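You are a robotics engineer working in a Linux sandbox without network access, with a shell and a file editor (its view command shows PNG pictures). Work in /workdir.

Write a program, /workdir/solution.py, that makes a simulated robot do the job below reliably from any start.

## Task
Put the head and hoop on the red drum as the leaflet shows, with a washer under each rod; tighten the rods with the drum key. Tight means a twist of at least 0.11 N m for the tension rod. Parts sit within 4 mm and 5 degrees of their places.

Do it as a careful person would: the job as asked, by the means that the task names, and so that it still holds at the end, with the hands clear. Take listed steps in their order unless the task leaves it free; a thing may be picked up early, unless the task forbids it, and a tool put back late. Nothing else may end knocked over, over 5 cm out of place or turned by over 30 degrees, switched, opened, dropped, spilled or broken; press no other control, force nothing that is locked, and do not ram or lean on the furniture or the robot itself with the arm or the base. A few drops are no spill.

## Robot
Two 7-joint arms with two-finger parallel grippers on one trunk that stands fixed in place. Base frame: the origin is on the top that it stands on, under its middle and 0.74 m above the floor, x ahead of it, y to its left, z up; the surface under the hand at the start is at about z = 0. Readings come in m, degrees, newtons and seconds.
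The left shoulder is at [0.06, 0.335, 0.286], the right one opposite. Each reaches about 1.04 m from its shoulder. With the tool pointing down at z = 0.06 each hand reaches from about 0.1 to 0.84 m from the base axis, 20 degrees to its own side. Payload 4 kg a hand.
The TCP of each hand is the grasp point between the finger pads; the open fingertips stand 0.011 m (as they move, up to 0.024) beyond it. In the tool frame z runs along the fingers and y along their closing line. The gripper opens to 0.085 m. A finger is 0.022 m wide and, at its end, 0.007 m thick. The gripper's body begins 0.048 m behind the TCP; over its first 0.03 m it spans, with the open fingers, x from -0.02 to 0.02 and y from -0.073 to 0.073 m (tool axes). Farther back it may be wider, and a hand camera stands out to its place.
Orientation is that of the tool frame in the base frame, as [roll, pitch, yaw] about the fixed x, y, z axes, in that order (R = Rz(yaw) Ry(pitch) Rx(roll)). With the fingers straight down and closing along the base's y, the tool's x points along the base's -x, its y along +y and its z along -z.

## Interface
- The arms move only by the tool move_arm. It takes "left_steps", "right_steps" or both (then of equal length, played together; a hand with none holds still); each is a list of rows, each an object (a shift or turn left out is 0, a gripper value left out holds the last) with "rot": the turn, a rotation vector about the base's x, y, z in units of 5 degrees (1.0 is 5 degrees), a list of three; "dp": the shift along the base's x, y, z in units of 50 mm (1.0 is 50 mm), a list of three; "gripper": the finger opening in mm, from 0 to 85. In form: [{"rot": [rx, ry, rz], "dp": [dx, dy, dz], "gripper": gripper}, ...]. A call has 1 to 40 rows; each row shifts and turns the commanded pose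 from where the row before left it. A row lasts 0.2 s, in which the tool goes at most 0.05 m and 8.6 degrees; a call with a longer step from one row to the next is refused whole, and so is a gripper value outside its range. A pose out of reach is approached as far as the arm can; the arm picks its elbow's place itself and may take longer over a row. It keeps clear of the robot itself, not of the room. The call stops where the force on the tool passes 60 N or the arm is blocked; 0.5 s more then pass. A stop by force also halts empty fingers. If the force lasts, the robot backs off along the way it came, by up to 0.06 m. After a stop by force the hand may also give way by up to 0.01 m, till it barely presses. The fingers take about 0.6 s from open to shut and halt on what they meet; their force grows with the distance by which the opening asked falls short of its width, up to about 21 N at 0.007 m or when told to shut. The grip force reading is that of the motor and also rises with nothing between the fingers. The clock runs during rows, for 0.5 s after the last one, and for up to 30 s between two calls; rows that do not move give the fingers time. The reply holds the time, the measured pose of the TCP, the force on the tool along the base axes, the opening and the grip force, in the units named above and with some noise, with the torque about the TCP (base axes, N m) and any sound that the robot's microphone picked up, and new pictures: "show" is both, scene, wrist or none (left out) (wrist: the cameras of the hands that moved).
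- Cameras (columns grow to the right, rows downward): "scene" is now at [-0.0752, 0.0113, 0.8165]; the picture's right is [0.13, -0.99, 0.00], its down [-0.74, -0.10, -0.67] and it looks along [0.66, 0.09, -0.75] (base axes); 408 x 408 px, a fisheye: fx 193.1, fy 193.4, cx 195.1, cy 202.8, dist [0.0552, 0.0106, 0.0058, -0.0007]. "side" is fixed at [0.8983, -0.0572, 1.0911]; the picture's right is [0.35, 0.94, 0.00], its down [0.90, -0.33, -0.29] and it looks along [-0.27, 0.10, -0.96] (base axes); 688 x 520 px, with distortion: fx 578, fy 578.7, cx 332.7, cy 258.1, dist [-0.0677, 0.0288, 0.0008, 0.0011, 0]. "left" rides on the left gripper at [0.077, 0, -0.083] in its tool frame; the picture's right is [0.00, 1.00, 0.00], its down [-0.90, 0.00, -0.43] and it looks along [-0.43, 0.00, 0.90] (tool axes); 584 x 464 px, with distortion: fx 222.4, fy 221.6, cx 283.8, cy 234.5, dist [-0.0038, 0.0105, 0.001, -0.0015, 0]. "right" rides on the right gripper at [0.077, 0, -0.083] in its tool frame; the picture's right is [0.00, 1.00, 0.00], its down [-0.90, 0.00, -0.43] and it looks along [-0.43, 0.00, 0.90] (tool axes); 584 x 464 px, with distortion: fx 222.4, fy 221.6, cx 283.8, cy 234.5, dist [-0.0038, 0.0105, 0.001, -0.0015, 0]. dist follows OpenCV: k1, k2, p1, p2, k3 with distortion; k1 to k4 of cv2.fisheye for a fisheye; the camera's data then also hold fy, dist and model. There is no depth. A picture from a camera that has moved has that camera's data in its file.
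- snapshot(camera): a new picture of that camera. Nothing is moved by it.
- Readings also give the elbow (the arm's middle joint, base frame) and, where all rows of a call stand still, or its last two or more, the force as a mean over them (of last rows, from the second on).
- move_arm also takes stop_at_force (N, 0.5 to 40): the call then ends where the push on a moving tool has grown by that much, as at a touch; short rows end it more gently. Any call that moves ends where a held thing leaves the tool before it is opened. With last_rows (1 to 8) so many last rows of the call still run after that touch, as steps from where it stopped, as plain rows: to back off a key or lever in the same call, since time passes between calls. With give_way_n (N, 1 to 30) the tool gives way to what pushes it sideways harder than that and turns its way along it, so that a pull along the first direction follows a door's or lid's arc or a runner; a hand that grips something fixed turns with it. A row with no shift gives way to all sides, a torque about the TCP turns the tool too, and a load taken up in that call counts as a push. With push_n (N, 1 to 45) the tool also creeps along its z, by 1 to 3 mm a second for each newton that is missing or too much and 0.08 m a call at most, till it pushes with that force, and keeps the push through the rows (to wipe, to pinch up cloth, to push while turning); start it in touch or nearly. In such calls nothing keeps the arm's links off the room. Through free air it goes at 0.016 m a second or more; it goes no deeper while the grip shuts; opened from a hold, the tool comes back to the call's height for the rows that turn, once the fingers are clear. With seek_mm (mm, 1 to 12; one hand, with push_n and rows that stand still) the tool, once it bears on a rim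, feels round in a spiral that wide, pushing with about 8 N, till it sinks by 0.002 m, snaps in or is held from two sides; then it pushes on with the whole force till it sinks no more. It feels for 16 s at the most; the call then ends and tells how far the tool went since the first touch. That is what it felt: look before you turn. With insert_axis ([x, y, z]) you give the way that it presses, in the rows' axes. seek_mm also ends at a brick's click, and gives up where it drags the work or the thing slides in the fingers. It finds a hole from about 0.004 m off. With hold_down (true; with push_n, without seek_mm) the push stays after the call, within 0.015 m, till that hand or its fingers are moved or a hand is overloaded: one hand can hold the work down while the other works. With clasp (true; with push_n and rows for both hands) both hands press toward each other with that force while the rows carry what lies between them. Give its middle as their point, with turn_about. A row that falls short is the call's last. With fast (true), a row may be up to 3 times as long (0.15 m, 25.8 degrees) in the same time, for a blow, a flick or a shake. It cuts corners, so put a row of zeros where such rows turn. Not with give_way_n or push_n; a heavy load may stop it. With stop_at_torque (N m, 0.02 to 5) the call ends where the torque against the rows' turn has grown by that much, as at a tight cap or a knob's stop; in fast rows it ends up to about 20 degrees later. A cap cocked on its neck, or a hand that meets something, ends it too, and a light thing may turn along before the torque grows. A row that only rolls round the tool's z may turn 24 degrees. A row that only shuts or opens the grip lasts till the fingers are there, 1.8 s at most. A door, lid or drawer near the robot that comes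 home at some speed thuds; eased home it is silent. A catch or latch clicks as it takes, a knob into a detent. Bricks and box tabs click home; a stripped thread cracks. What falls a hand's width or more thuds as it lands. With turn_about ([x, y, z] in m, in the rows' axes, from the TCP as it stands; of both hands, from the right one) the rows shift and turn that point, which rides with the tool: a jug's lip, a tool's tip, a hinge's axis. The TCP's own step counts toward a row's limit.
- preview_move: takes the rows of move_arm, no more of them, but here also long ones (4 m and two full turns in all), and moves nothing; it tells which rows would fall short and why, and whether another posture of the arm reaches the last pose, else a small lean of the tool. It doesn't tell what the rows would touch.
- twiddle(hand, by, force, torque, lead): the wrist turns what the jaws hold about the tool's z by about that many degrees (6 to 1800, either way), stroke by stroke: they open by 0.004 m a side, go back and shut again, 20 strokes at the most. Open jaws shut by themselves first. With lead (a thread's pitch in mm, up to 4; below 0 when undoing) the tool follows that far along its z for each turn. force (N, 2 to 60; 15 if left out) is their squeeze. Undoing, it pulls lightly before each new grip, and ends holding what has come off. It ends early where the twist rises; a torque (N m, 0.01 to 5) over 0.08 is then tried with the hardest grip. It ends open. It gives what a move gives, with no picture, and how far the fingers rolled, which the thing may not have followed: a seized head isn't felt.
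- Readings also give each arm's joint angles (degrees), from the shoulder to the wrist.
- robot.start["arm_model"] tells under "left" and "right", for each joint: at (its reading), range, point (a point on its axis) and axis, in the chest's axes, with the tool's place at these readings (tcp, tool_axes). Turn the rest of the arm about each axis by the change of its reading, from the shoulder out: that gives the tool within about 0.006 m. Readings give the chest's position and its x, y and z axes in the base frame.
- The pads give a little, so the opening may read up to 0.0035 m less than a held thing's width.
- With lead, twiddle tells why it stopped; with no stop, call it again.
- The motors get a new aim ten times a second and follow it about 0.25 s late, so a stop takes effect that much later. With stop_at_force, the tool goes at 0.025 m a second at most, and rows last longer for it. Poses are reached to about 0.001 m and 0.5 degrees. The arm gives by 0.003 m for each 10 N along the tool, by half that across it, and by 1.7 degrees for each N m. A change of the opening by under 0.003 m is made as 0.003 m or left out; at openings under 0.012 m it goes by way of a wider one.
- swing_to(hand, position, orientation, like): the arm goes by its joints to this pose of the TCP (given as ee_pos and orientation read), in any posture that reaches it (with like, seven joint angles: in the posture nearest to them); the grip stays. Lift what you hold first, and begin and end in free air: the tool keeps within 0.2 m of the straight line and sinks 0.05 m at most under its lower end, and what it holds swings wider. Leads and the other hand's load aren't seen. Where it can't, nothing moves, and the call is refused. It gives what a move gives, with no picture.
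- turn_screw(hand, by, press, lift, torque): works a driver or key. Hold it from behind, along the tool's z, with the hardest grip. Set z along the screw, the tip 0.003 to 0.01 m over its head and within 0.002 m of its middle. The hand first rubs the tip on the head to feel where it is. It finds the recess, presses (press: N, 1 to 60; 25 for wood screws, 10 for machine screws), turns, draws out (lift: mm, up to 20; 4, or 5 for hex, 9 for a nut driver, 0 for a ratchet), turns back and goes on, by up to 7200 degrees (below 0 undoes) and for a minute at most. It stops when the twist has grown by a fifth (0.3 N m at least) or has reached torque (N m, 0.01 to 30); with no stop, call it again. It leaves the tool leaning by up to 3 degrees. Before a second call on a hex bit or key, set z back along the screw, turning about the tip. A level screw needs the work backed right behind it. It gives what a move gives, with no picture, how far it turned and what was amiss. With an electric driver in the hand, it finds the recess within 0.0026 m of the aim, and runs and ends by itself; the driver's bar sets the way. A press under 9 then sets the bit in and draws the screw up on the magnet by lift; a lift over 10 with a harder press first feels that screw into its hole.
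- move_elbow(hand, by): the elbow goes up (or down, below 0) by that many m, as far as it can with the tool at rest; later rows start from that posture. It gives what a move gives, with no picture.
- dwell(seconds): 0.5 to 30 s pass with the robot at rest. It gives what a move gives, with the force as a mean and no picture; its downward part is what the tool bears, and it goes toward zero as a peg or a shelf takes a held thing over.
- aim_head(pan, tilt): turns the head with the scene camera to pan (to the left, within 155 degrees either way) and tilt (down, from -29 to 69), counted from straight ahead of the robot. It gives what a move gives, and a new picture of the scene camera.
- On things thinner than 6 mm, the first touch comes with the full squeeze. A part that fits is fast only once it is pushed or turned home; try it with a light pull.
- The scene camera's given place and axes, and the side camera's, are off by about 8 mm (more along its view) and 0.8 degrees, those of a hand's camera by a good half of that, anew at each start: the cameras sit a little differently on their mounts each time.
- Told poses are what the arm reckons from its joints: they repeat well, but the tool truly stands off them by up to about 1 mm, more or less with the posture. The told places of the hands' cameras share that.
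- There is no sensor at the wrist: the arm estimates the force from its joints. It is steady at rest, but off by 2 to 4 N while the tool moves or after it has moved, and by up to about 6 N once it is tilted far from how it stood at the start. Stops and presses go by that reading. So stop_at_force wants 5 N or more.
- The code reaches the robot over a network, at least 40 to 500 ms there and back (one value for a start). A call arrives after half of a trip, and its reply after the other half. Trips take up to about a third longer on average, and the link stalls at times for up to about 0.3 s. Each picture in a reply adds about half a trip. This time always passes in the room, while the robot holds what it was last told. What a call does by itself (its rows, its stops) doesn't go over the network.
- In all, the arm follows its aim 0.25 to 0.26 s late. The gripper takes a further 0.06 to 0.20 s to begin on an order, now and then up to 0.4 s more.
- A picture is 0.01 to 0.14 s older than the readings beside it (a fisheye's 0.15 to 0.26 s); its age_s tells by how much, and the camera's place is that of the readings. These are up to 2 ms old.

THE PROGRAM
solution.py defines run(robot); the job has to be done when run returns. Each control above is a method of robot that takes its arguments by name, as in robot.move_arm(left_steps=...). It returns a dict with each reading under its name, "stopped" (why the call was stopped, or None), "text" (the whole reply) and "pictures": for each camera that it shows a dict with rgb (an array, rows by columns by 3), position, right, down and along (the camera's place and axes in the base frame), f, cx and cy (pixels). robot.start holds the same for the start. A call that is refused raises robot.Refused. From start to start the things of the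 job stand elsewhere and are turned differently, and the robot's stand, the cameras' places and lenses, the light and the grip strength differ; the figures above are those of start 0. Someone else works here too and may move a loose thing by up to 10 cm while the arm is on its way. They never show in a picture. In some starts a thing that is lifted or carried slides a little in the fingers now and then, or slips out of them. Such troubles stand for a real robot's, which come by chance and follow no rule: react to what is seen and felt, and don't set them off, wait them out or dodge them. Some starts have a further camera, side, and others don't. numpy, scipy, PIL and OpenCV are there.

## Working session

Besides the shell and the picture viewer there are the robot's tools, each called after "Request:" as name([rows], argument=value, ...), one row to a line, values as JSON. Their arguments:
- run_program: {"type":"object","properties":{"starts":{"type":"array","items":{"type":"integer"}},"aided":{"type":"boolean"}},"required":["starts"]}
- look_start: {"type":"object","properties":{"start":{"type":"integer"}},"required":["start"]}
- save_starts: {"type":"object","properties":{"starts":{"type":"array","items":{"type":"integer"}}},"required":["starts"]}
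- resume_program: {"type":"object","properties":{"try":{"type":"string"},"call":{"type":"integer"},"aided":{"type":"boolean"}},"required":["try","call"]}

Start 0 reads:
time: 0.0
left_ee_pos: [0.4189, 0.1907, 0.3441]
left_orientation: [180.0, -0.1, -179.9]
left_contact_force: [0.0, 0.0, 0.0]
left_ft_torque: [0.0, 0.0, 0.0]
left_grip_width: 0.0853
left_grasp_force: 0.0
left_joint angles: [-2.1, 12.2, -29.1, 87.5, 5.9, 81.8, 152.6]
left_elbow: [0.146, 0.3391, 0.6982]
right_ee_pos: [0.5003, -0.2125, 0.2848]
right_orientation: [180.0, 0.1, -180.0]
right_contact_force: [0.0, 0.0, 0.0]
right_ft_torque: [0.0, 0.0, 0.0]
right_grip_width: 0.0853
right_grasp_force: 0.2
right_joint angles: [-21.4, 33.4, -61.7, 82.9, 29.4, 81.0, 139.2]
right_elbow: [0.269, -0.4211, 0.6402]
chest position: [0.0001, -0.0, 0.2856]
chest axes: [[1.0, 0.0004, 0.0], [-0.0004, 1.0, 0.0], [0.0, 0.0, 1.0]]
head pan, tilt: [7.6, 48.3]
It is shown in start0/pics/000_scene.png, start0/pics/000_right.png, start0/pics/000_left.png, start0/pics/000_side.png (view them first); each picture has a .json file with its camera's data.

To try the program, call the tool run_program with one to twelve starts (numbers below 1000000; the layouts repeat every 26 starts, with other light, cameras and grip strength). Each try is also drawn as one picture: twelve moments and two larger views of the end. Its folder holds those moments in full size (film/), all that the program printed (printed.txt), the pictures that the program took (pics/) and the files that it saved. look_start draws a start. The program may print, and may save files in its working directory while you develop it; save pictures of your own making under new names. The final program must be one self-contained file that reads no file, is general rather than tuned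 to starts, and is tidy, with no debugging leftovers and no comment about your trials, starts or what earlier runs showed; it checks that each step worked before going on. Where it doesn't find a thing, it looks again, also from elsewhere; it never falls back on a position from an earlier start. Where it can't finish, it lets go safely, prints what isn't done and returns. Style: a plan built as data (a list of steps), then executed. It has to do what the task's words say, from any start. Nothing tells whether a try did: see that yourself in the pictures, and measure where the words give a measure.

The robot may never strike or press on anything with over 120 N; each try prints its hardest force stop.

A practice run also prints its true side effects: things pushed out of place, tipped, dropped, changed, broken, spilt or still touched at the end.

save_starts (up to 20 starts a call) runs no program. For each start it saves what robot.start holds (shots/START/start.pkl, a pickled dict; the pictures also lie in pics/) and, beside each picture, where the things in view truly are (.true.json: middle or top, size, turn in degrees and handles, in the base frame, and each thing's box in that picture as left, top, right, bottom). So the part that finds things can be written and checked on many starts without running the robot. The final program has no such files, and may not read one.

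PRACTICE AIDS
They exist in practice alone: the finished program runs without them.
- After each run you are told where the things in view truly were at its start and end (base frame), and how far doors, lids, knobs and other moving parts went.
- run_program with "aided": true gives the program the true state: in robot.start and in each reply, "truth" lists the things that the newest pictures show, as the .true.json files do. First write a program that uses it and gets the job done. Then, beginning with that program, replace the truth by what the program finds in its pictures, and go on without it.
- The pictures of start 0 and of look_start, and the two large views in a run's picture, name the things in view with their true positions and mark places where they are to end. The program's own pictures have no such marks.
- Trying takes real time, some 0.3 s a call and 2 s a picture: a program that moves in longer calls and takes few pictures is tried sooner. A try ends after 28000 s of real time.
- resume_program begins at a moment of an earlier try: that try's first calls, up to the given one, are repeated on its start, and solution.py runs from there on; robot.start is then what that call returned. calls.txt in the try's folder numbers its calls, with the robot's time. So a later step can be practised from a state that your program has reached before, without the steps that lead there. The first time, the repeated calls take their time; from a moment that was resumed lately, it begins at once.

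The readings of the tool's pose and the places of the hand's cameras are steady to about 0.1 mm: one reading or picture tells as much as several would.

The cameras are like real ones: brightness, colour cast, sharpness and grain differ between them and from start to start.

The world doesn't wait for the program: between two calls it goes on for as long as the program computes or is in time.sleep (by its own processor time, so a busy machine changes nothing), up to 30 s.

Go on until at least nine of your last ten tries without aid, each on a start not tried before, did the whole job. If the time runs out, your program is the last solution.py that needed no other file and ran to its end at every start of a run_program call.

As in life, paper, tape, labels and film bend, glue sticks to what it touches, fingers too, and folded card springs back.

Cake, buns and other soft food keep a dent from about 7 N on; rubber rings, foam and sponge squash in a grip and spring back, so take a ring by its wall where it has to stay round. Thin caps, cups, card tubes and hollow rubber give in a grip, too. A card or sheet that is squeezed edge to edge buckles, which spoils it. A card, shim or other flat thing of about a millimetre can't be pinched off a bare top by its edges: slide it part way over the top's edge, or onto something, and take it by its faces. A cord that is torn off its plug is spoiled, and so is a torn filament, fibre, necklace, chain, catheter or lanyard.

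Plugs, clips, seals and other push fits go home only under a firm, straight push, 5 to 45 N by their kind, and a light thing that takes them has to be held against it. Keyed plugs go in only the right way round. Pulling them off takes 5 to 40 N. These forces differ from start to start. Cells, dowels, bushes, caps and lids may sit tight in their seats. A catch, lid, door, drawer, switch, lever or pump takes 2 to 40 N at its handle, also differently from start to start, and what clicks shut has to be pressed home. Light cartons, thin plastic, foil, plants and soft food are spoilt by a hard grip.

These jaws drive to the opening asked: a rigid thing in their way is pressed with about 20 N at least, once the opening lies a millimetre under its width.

```bash
cd /workdir; ls -laR . | head -50; for f in start0/pics/*.json; do echo $f; cat $f; echo; done; nproc; free -g; python3 -c "import cv2, numpy, scipy; print(cv2.__version__, numpy.__version__, scipy.__version__)"; pip list 2>/dev/null
```

```text
.:
total 16
drwxr-xr-x  4 agent agent 4096 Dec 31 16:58 .
drwxr-xr-x 22 root  root  4096 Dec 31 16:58 ..
drwxr-xr-x  2 agent agent 4096 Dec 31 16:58 pics
drwxr-xr-x  3 agent agent 4096 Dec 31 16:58 start0

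./pics:
total 8
drwxr-xr-x 2 agent agent 4096 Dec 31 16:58 .
drwxr-xr-x 4 agent agent 4096 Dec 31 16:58 ..

./start0:
total 12
drwxr-xr-x 3 agent agent 4096 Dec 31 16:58 .
drwxr-xr-x 4 agent agent 4096 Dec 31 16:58 ..
drwxr-xr-x 2 agent agent 4096 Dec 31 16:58 pics

./start0/pics:
total 1440
drwxr-xr-x 2 agent agent   4096 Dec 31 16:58 .
drwxr-xr-x 3 agent agent   4096 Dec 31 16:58 ..
-rw-r--r-- 1 agent agent    273 Jan  1  1970 000_left.json
-rw-r--r-- 1 agent agent 338205 Jan  1  1970 000_left.png
-rw-r--r-- 1 agent agent    273 Jan  1  1970 000_right.json
-rw-r--r-- 1 agent agent 324478 Jan  1  1970 000_right.png
-rw-r--r-- 1 agent agent    273 Jan  1  1970 000_scene.json
-rw-r--r-- 1 agent agent 292124 Jan  1  1970 000_scene.png
-rw-r--r-- 1 agent agent    276 Jan  1  1970 000_side.json
-rw-r--r-- 1 agent agent 484661 Jan  1  1970 000_side.png
start0/pics/000_left.json
{"position": [0.3422, 0.1905, 0.4264], "right": [-0.0034, 1.0, 0.0001], "down": [0.9032, 0.0031, 0.4293], "along": [0.4293, 0.0015, -0.9032], "f": 222.4, "cx": 283.8, "cy": 234.5, "fy": 221.6, "dist": [-0.0038, 0.0105, 0.001, -0.0015, 0], "model": "radial", "age_s": 0.051}
start0/pics/000_right.json
{"position": [0.4231, -0.2126, 0.368], "right": [-0.0021, 1.0, 0.0009], "down": [0.9023, 0.0015, 0.4311], "along": [0.4311, 0.0018, -0.9023], "f": 222.4, "cx": 283.8, "cy": 234.5, "fy": 221.6, "dist": [-0.0038, 0.0105, 0.001, -0.0015, 0], "model": "radial", "age_s": 0.048}
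start0/pics/000_scene.json
{"position": [-0.0752, 0.0113, 0.8165], "right": [0.1326, -0.9912, 0.0], "down": [-0.7395, -0.0989, -0.6658], "along": [0.66, 0.0883, -0.7461], "f": 193.1, "cx": 195.1, "cy": 202.8, "fy": 193.4, "dist": [0.0552, 0.0106, 0.0058, -0.0007], "model": "fisheye", "age_s": 0.193}
start0/pics/000_side.json
{"position": [0.8983, -0.0572, 1.0911], "right": [0.3479, 0.9375, 0.0], "down": [0.8965, -0.3327, -0.2925], "along": [-0.2742, 0.1017, -0.9563], "f": 578.0, "cx": 332.7, "cy": 258.1, "fy": 578.7, "dist": [-0.0677, 0.0288, 0.0008, 0.0011, 0], "model": "radial", "age_s": 0.022}
2
               total        used        free      shared  buff/cache   available
Mem:               3           0           3           0           0           3
Swap:              0           0           0
4.12.0 2.3.5 1.16.1
```

View /workdir/start0/pics/000_scene.png

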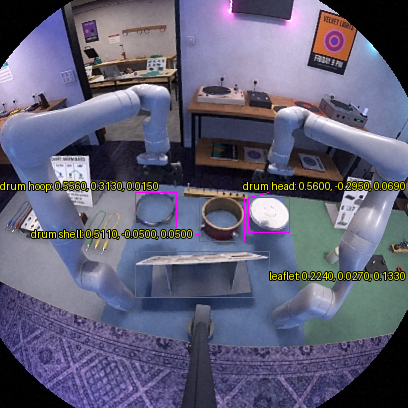

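View /workdir/start0/pics/000_side.png

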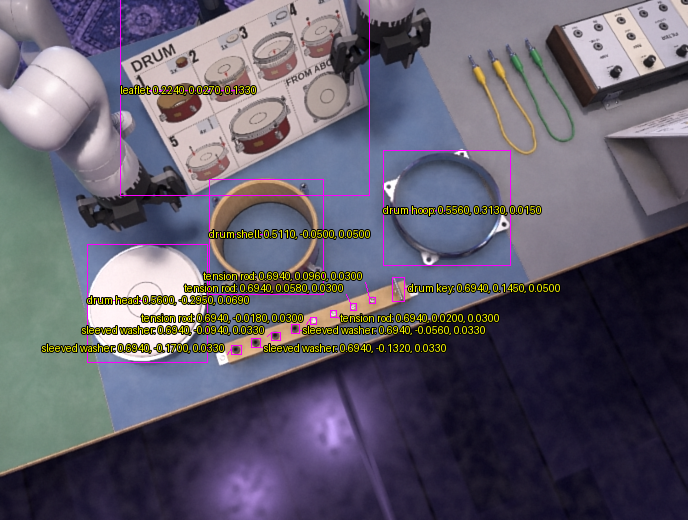

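View /workdir/start0/pics/000_left.png

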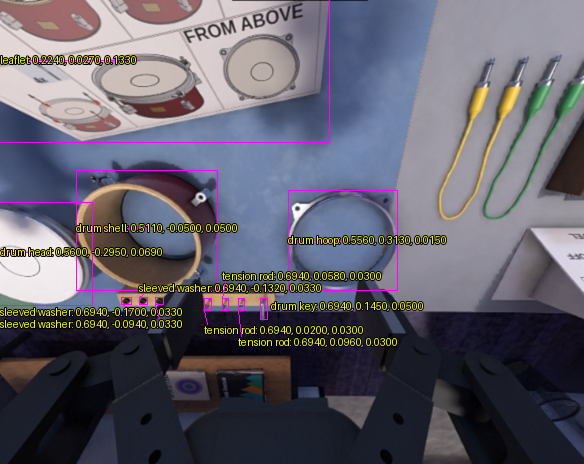

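View /workdir/start0/pics/000_right.png

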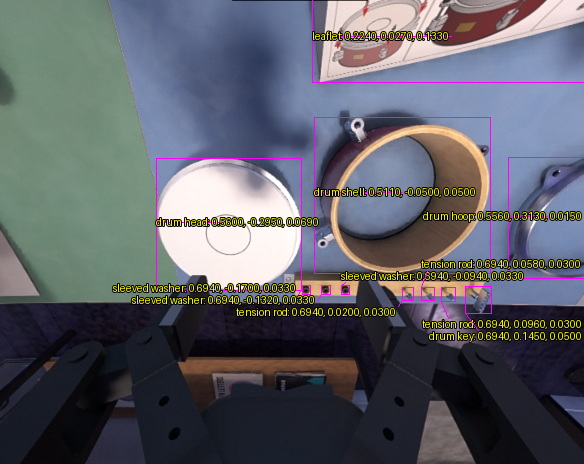

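Request:
save_starts(starts=[0,1,2,3,4,5,6,7,8,9,10,11,12])

```text
shots/0: start.pkl, pics/000_scene.true.json, pics/000_right.true.json, pics/000_left.true.json, pics/000_side.true.json
shots/1: start.pkl, pics/000_scene.true.json, pics/000_right.true.json, pics/000_left.true.json, pics/000_side.true.json
shots/2: start.pkl, pics/000_scene.true.json, pics/000_right.true.json, pics/000_left.true.json, pics/000_side.true.json
shots/3: start.pkl, pics/000_scene.true.json, pics/000_right.true.json, pics/000_left.true.json, pics/000_side.true.json
shots/4: start.pkl, pics/000_scene.true.json, pics/000_right.true.json, pics/000_left.true.json, pics/000_side.true.json
shots/5: start.pkl, pics/000_scene.true.json, pics/000_right.true.json, pics/000_left.true.json, pics/000_side.true.json
shots/6: start.pkl, pics/000_scene.true.json, pics/000_right.true.json, pics/000_left.true.json, pics/000_side.true.json
shots/7: start.pkl, pics/000_scene.true.json, pics/000_right.true.json, pics/000_left.true.json, pics/000_side.true.json
shots/8: start.pkl, pics/000_scene.true.json, pics/000_right.true.json, pics/000_left.true.json, pics/000_side.true.json
shots/9: start.pkl, pics/000_scene.true.json, pics/000_right.true.json, pics/000_left.true.json, pics/000_side.true.json
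shots/10: start.pkl, pics/000_scene.true.json, pics/000_right.true.json, pics/000_left.true.json, pics/000_side.true.json
shots/11: start.pkl, pics/000_scene.true.json, pics/000_right.true.json, pics/000_left.true.json, pics/000_side.true.json
shots/12: start.pkl, pics/000_scene.true.json, pics/000_right.true.json, pics/000_left.true.json, pics/000_side.true.json
```

Request:
look_start(start=1)

```text
time: 0.0
left_ee_pos: [0.4218, 0.1834, 0.3343]
left_orientation: [180.0, 0.1, -179.8]
left_contact_force: [0.0, 0.0, 0.0]
left_ft_torque: [0.0, 0.0, 0.0]
left_grip_width: 0.0852
left_grasp_force: 0.0
left_joint angles: [-5.2, 14.0, -34.9, 88.1, 8.1, 80.4, 149.6]
left_elbow: [0.157, 0.346, 0.6948]
right_ee_pos: [0.356, -0.1206, 0.3867]
right_orientation: [-180.0, 0.0, -179.9]
right_contact_force: [0.0, 0.0, 0.0]
right_ft_torque: [0.0, 0.0, 0.0]
right_grip_width: 0.0852
right_grasp_force: 0.1
right_joint angles: [16.0, 7.7, -22.4, 84.2, 3.0, 88.7, 141.7]
right_elbow: [0.114, -0.3211, 0.7029]
chest position: [-0.0001, 0.0002, 0.2858]
chest axes: [[1.0, 0.0004, 0.0], [-0.0004, 1.0, 0.0], [0.0, 0.0, 1.0]]
head pan, tilt: [-9.0, 58.9]
pictures: runs/002_start1/pics/000_scene.png, runs/002_start1/pics/000_right.png, runs/002_start1/pics/000_left.png, runs/002_start1/pics/000_side.png
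```

Request:
save_starts(starts=[13,14,15,16,17,18,19,20,21,22,23,24,25])

```text
shots/13: start.pkl, pics/000_scene.true.json, pics/000_right.true.json, pics/000_left.true.json, pics/000_side.true.json
shots/14: start.pkl, pics/000_scene.true.json, pics/000_right.true.json, pics/000_left.true.json, pics/000_side.true.json
shots/15: start.pkl, pics/000_scene.true.json, pics/000_right.true.json, pics/000_left.true.json, pics/000_side.true.json
shots/16: start.pkl, pics/000_scene.true.json, pics/000_right.true.json, pics/000_left.true.json, pics/000_side.true.json
shots/17: start.pkl, pics/000_scene.true.json, pics/000_right.true.json, pics/000_left.true.json, pics/000_side.true.json
shots/18: start.pkl, pics/000_scene.true.json, pics/000_right.true.json, pics/000_left.true.json, pics/000_side.true.json
shots/19: start.pkl, pics/000_scene.true.json, pics/000_right.true.json, pics/000_left.true.json, pics/000_side.true.json
shots/20: start.pkl, pics/000_scene.true.json, pics/000_right.true.json, pics/000_left.true.json, pics/000_side.true.json
shots/21: start.pkl, pics/000_scene.true.json, pics/000_right.true.json, pics/000_left.true.json, pics/000_side.true.json
shots/22: start.pkl, pics/000_scene.true.json, pics/000_right.true.json, pics/000_left.true.json, pics/000_side.true.json
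shots/23: start.pkl, pics/000_scene.true.json, pics/000_right.true.json, pics/000_left.true.json, pics/000_side.true.json
shots/24: start.pkl, pics/000_scene.true.json, pics/000_right.true.json, pics/000_left.true.json, pics/000_side.true.json
shots/25: start.pkl, pics/000_scene.true.json, pics/000_right.true.json, pics/000_left.true.json, pics/000_side.true.json
```

```bash
cd /workdir; ls shots/0 shots/0/pics; cat shots/0/pics/000_side.true.json; python3 -c "
import pickle
s=pickle.load(open('shots/0/start.pkl','rb'))
for k,v in s.items():
    if k=='pictures':
        for c,p in v.items(): print(c,{a:(b if a!='rgb' else b.shape) for a,b in p.items()})
    else: print(k,':',v)
"
```

```text
shots/0:
pics
start.pkl

shots/0/pics:
000_left.json
000_left.png
000_left.true.json
000_right.json
000_right.png
000_right.true.json
000_scene.json
000_scene.png
000_scene.true.json
000_side.json
000_side.png
000_side.true.json
{"time_s": 0.0, "things": [{"name": "drum shell", "centre": [0.511, -0.05, 0.05], "size": [0.198, 0.198, 0.1], "yaw": 80.0, "tilt": 0, "foot_top_z": [0.0, 0.1], "box": [209, 179, 323, 294]}, {"name": "drum head", "centre": [0.56, -0.295, 0.069], "size": [0.216, 0.216, 0.018], "yaw": 90.0, "tilt": 0, "foot_top_z": [0.06, 0.078], "box": [87, 244, 207, 362]}, {"name": "drum hoop", "centre": [0.556, 0.313, 0.015], "size": [0.224, 0.224, 0.03], "yaw": -84.0, "tilt": 0, "foot_top_z": [0.0, 0.03], "box": [383, 150, 510, 265]}, {"name": "sleeved washer", "centre": [0.694, -0.17, 0.033], "size": [0.014, 0.014, 0.011], "yaw": 90.0, "tilt": 0, "foot_top_z": [0.027, 0.038], "box": [231, 345, 241, 354]}, {"name": "sleeved washer", "centre": [0.694, -0.132, 0.033], "size": [0.014, 0.014, 0.011], "yaw": 90.0, "tilt": 0, "foot_top_z": [0.027, 0.038], "box": [251, 338, 260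, 347]}, {"name": "sleeved washer", "centre": [0.694, -0.094, 0.033], "size": [0.014, 0.014, 0.011], "yaw": 90.0, "tilt": 0, "foot_top_z": [0.027, 0.038], "box": [271, 332, 280, 340]}, {"name": "sleeved washer", "centre": [0.694, -0.056, 0.033], "size": [0.014, 0.014, 0.011], "yaw": 90.0, "tilt": 0, "foot_top_z": [0.027, 0.038], "box": [291, 324, 299, 333]}, {"name": "tension rod", "centre": [0.694, -0.018, 0.03], "size": [0.011, 0.011, 0.06], "yaw": 90.0, "tilt": 0, "foot_top_z": [0.0, 0.06], "box": [310, 317, 316, 324]}, {"name": "tension rod", "centre": [0.694, 0.02, 0.03], "size": [0.011, 0.011, 0.06], "yaw": 90.0, "tilt": 0, "foot_top_z": [0.0, 0.06], "box": [330, 310, 336, 317]}, {"name": "tension rod", "centre": [0.694, 0.058, 0.03], "size": [0.011, 0.011, 0.06], "yaw": 90.0, "tilt": 0, "foot_top_z": [0.0, 0.06], "box": [350, 303, 356, 310]}, {"name": "tension rod", "centre": [0.694, 0.096, 0.03], "size": [0.011, 0.011, 0.06], "yaw": 90.0, "tilt": 0, "foot_top_z": [0.0, 0.06], "box": [369, 297, 375, 303]}, {"name": "leaflet", "centre": [0.224, 0.027, 0.133], "size": [0.42, 0.193, 0.265], "yaw": 100.0, "tilt": 0, "foot_top_z": [0.0, 0.265], "box": [120, -15, 369, 195]}, {"name": "drum key", "centre": [0.694, 0.145, 0.05], "size": [0.046, 0.012, 0.04], "yaw": -180.0, "tilt": 0, "foot_top_z": [0.03, 0.07], "box": [392, 277, 404, 301]}]}stopped : None
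text : time: 0.0
left_ee_pos: [0.4189, 0.1907, 0.3441]
left_orientation: [180.0, -0.1, -179.9]
left_contact_force: [0.0, 0.0, 0.0]
left_ft_torque: [0.0, 0.0, 0.0]
left_grip_width: 0.0853
left_grasp_force: 0.0
left_joint angles: [-2.1, 12.2, -29.1, 87.5, 5.9, 81.8, 152.6]
left_elbow: [0.146, 0.3391, 0.6982]
right_ee_pos: [0.5003, -0.2125, 0.2848]
right_orientation: [180.0, 0.1, -180.0]
right_contact_force: [0.0, 0.0, 0.0]
right_ft_torque: [0.0, 0.0, 0.0]
right_grip_width: 0.0853
right_grasp_force: 0.2
right_joint angles: [-21.4, 33.4, -61.7, 82.9, 29.4, 81.0, 139.2]
right_elbow: [0.269, -0.4211, 0.6402]
chest position: [0.0001, -0.0, 0.2856]
chest axes: [[1.0, 0.0004, 0.0], [-0.0004, 1.0, 0.0], [0.0, 0.0, 1.0]]
head pan, tilt: [7.6, 48.3]
time : 0.0
left_ee_pos : [0.4189, 0.1907, 0.3441]
left_orientation : [180.0, -0.1, -179.9]
left_contact_force : [0.0, 0.0, 0.0]
left_ft_torque : [0.0, 0.0, 0.0]
left_grip_width : 0.0853
left_grasp_force : 0.0
left_joint angles : [-2.1, 12.2, -29.1, 87.5, 5.9, 81.8, 152.6]
left_elbow : [0.146, 0.3391, 0.6982]
right_ee_pos : [0.5003, -0.2125, 0.2848]
right_orientation : [180.0, 0.1, -180.0]
right_contact_force : [0.0, 0.0, 0.0]
right_ft_torque : [0.0, 0.0, 0.0]
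right_grip_width : 0.0853
right_grasp_force : 0.2
right_joint angles : [-21.4, 33.4, -61.7, 82.9, 29.4, 81.0, 139.2]
right_elbow : [0.269, -0.4211, 0.6402]
chest position : [0.0001, -0.0, 0.2856]
chest axes : [[1.0, 0.0004, 0.0], [-0.0004, 1.0, 0.0], [0.0, 0.0, 1.0]]
head pan, tilt : [7.6, 48.3]
scene {'position': array([-0.0752,  0.0113,  0.8165]), 'right': array([ 0.1326, -0.9912,  0.    ]), 'down': array([-0.7395, -0.0989, -0.6658]), 'along': array([ 0.66  ,  0.0883, -0.7461]), 'f': 193.1, 'cx': 195.1, 'cy': 202.8, 'fy': 193.4, 'dist': array([ 0.0552,  0.0106,  0.0058, -0.0007]), 'model': 'fisheye', 'age_s': 0.193, 'rgb': (408, 408, 3)}
right {'position': array([ 0.4231, -0.2126,  0.368 ]), 'right': array([-2.1e-03,  1.0e+00,  9.0e-04]), 'down': array([0.9023, 0.0015, 0.4311]), 'along': array([ 0.4311,  0.0018, -0.9023]), 'f': 222.4, 'cx': 283.8, 'cy': 234.5, 'fy': 221.6, 'dist': array([-0.0038,  0.0105,  0.001 , -0.0015,  0.    ]), 'model': 'radial', 'age_s': 0.048, 'rgb': (464, 584, 3)}
left {'position': array([0.3422, 0.1905, 0.4264]), 'right': array([-3.4e-03,  1.0e+00,  1.0e-04]), 'down': array([0.9032, 0.0031, 0.4293]), 'along': array([ 0.4293,  0.0015, -0.9032]), 'f': 222.4, 'cx': 283.8, 'cy': 234.5, 'fy': 221.6, 'dist': array([-0.0038,  0.0105,  0.001 , -0.0015,  0.    ]), 'model': 'radial', 'age_s': 0.051, 'rgb': (464, 584, 3)}
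side {'position': array([ 0.8983, -0.0572,  1.0911]), 'right': array([0.3479, 0.9375, 0.    ]), 'down': array([ 0.8965, -0.3327, -0.2925]), 'along': array([-0.2742,  0.1017, -0.9563]), 'f': 578.0, 'cx': 332.7, 'cy': 258.1, 'fy': 578.7, 'dist': array([-0.0677,  0.0288,  0.0008,  0.0011,  0.    ]), 'model': 'radial', 'age_s': 0.022, 'rgb': (520, 688, 3)}
arm_model : {'left': {'at': [-2.07, 12.24, -29.08, 87.53, 5.95, 81.84, 152.6], 'range': [[-175.0, 175.0], [-126.0, 126.0], [-175.0, 175.0], [2.0, 145.0], [-175.0, 175.0], [-117.0, 117.0], [-175.0, 175.0]], 'point': [[0.06, 0.33, -0.1283], [0.0598, 0.3354, 0.0], [0.1041, 0.3434, 0.2056], [0.1459, 0.3393, 0.4119], [0.3264, 0.239, 0.3827], [0.4194, 0.1907, 0.3676], [0.4192, 0.1906, 0.2001]], 'axis': [[0.0, 0.0, -1.0], [-0.0362, 0.9993, 0.0], [0.2119, 0.0077, 0.9773], [0.4431, 0.8905, -0.103], [0.8794, -0.4541, -0.143], [0.4587, 0.8886, -0.0005], [-0.0012, 0.0, -1.0]], 'slides': [False, False, False, False, False, False, False], 'tcp': [0.419, 0.1906, 0.0581], 'tool_axes': [[-1.0, -0.0017, 0.0012], [-0.0017, 1.0, 0.0001], [-0.0012, 0.0, -1.0]]}, 'right': {'at': [-21.36, 33.44, -61.72, 82.85, 29.43, 80.99, 139.18], 'range': [[-175.0, 175.0], [-126.0, 126.0], [-175.0, 175.0], [2.0, 145.0], [-175.0, 175.0], [-117.0, 117.0], [-175.0, 175.0]], 'point': [[0.06, -0.33, -0.1283], [0.058, -0.335, 0.0], [0.1637, -0.3832, 0.1756], [0.2684, -0.4209, 0.3542], [0.4209, -0.2817, 0.325], [0.5, -0.2131, 0.3086], [0.5, -0.2129, 0.1411]], 'axis': [[0.0, 0.0, 1.0], [0.3642, 0.9313, 0.0], [-0.5132, 0.2007, -0.8345], [-0.5119, 0.7088, 0.4853], [-0.7474, -0.646, 0.1552], [-0.6539, 0.7566, -0.0001], [-0.0012, -0.0008, 1.0]], 'slides': [False, False, False, False, False, False, False], 'tcp': [0.5002, -0.2127, -0.0009], 'tool_axes': [[-1.0, -0.0003, -0.0012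], [-0.0003, 1.0, 0.0008], [0.0012, 0.0008, -1.0]]}}
```

```bash
cd /workdir; cat > truth.py <<'E'
import json,glob,pickle,os
def things(s):
    T=[]
    for f in sorted(glob.glob(f'shots/{s}/pics/*.true.json')):
        for t in json.load(open(f))['things']:
            if not any(t['name']==u['name'] and t['centre']==u['centre'] for u in T): T.append(t)
    return T
if __name__=='__main__':
  for s in range(26):
    st=pickle.load(open(f'shots/{s}/start.pkl','rb'))
    print('---',s,list(st['pictures']),st['left_ee_pos'],st['right_ee_pos'],st['chest position'])
    T=things(s)
    for n in sorted(set(t['name'] for t in T)):
        L=sorted([t for t in T if t['name']==n],key=lambda t:t['centre'][1])
        print('  ',n,L[0]['size'],L[0]['foot_top_z'],[(t['centre'][:2],t['yaw']) for t in L], {k:v for k,v in L[0].items() if k not in('name','centre','size','yaw','tilt','foot_top_z','box')})
E
python3 truth.py
```

```text
--- 0 ['scene', 'right', 'left', 'side'] [0.4189, 0.1907, 0.3441] [0.5003, -0.2125, 0.2848] [0.0001, -0.0, 0.2856]
   drum head [0.216, 0.216, 0.018] [0.06, 0.078] [([0.56, -0.295], 90.0)] {}
   drum hoop [0.224, 0.224, 0.03] [0.0, 0.03] [([0.556, 0.313], -84.0)] {}
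   drum key [0.046, 0.012, 0.04] [0.03, 0.07] [([0.694, 0.145], -180.0)] {}
   drum shell [0.198, 0.198, 0.1] [0.0, 0.1] [([0.511, -0.05], 80.0)] {}
   leaflet [0.42, 0.193, 0.265] [0.0, 0.265] [([0.224, 0.027], 100.0)] {}
   sleeved washer [0.014, 0.014, 0.011] [0.027, 0.038] [([0.694, -0.17], 90.0), ([0.694, -0.132], 90.0), ([0.694, -0.094], 90.0), ([0.694, -0.056], 90.0)] {}
   tension rod [0.011, 0.011, 0.06] [0.0, 0.06] [([0.694, -0.018], 90.0), ([0.694, 0.02], 90.0), ([0.694, 0.058], 90.0), ([0.694, 0.096], 90.0)] {}
--- 1 ['scene', 'right', 'left', 'side'] [0.4218, 0.1834, 0.3343] [0.356, -0.1206, 0.3867] [-0.0001, 0.0002, 0.2858]
   drum head [0.216, 0.216, 0.018] [0.06, 0.078] [([0.56, -0.295], 90.0)] {}
   drum hoop [0.224, 0.224, 0.03] [0.0, 0.03] [([0.568, 0.319], 94.0)] {}
   drum key [0.046, 0.012, 0.04] [0.03, 0.07] [([0.694, 0.145], -180.0)] {}
   drum shell [0.198, 0.198, 0.1] [0.0, 0.1] [([0.506, 0.005], 104.0)] {}
   leaflet [0.42, 0.193, 0.265] [0.0, 0.265] [([0.209, 0.021], 84.0)] {}
   sleeved washer [0.014, 0.014, 0.011] [0.027, 0.038] [([0.694, -0.17], 90.0), ([0.694, -0.132], 90.0), ([0.694, -0.094], 90.0), ([0.694, -0.056], 90.0)] {}
   tension rod [0.011, 0.011, 0.06] [0.0, 0.06] [([0.694, -0.018], 90.0), ([0.694, 0.02], 90.0), ([0.694, 0.058], 90.0), ([0.694, 0.096], 90.0)] {}
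--- 2 ['scene', 'right', 'left', 'side'] [0.4264, 0.1734, 0.3638] [0.4409, -0.1296, 0.3165] [0.0, 0.0, 0.2857]
   drum head [0.216, 0.216, 0.018] [0.06, 0.078] [([0.56, -0.295], 90.0)] {}
   drum hoop [0.224, 0.224, 0.03] [0.0, 0.03] [([0.538, 0.319], 178.0)] {}
   drum key [0.046, 0.012, 0.04] [0.03, 0.07] [([0.694, 0.145], -180.0)] {}
   drum shell [0.198, 0.198, 0.1] [0.0, 0.1] [([0.515, -0.062], -4.0)] {}
   leaflet [0.42, 0.193, 0.265] [0.0, 0.265] [([0.277, 0.101], 88.0)] {}
   sleeved washer [0.014, 0.014, 0.011] [0.027, 0.038] [([0.694, -0.17], 90.0), ([0.694, -0.132], 90.0), ([0.694, -0.094], 90.0), ([0.694, -0.056], 90.0)] {}
   tension rod [0.011, 0.011, 0.06] [0.0, 0.06] [([0.694, -0.018], 90.0), ([0.694, 0.02], 90.0), ([0.694, 0.058], 90.0), ([0.694, 0.096], 90.0)] {}
--- 3 ['scene', 'right', 'left', 'side'] [0.472, 0.271, 0.2984] [0.3644, -0.0939, 0.3765] [0.0002, -0.0, 0.2858]
   drum head [0.216, 0.216, 0.018] [0.06, 0.078] [([0.56, -0.295], 90.0)] {}
   drum hoop [0.224, 0.224, 0.03] [0.0, 0.03] [([0.506, 0.3], 21.0)] {}
   drum key [0.046, 0.012, 0.04] [0.03, 0.07] [([0.694, 0.145], -180.0)] {}
   drum shell [0.198, 0.198, 0.1] [0.0, 0.1] [([0.504, -0.006], -119.0)] {}
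   leaflet [0.42, 0.193, 0.265] [0.0, 0.265] [([0.199, -0.042], 97.0)] {}
   sleeved washer [0.014, 0.014, 0.011] [0.027, 0.038] [([0.694, -0.17], 90.0), ([0.694, -0.132], 90.0), ([0.694, -0.094], 90.0), ([0.694, -0.056], 90.0)] {}
   tension rod [0.011, 0.011, 0.06] [0.0, 0.06] [([0.694, -0.018], 90.0), ([0.694, 0.02], 90.0), ([0.694, 0.058], 90.0), ([0.694, 0.096], 90.0)] {}Traceback (most recent call last):
  File "/workdir/truth.py", line 15, in <module>
    print('  ',n,L[0]['size'],L[0]['foot_top_z'],[(t['centre'][:2],t['yaw']) for t in L], {k:v for k,v in L[0].items() if k not in('name','centre','size','yaw','tilt','foot_top_z','box')})
                 ~~~~^^^^^^^^
KeyError: 'size'
```

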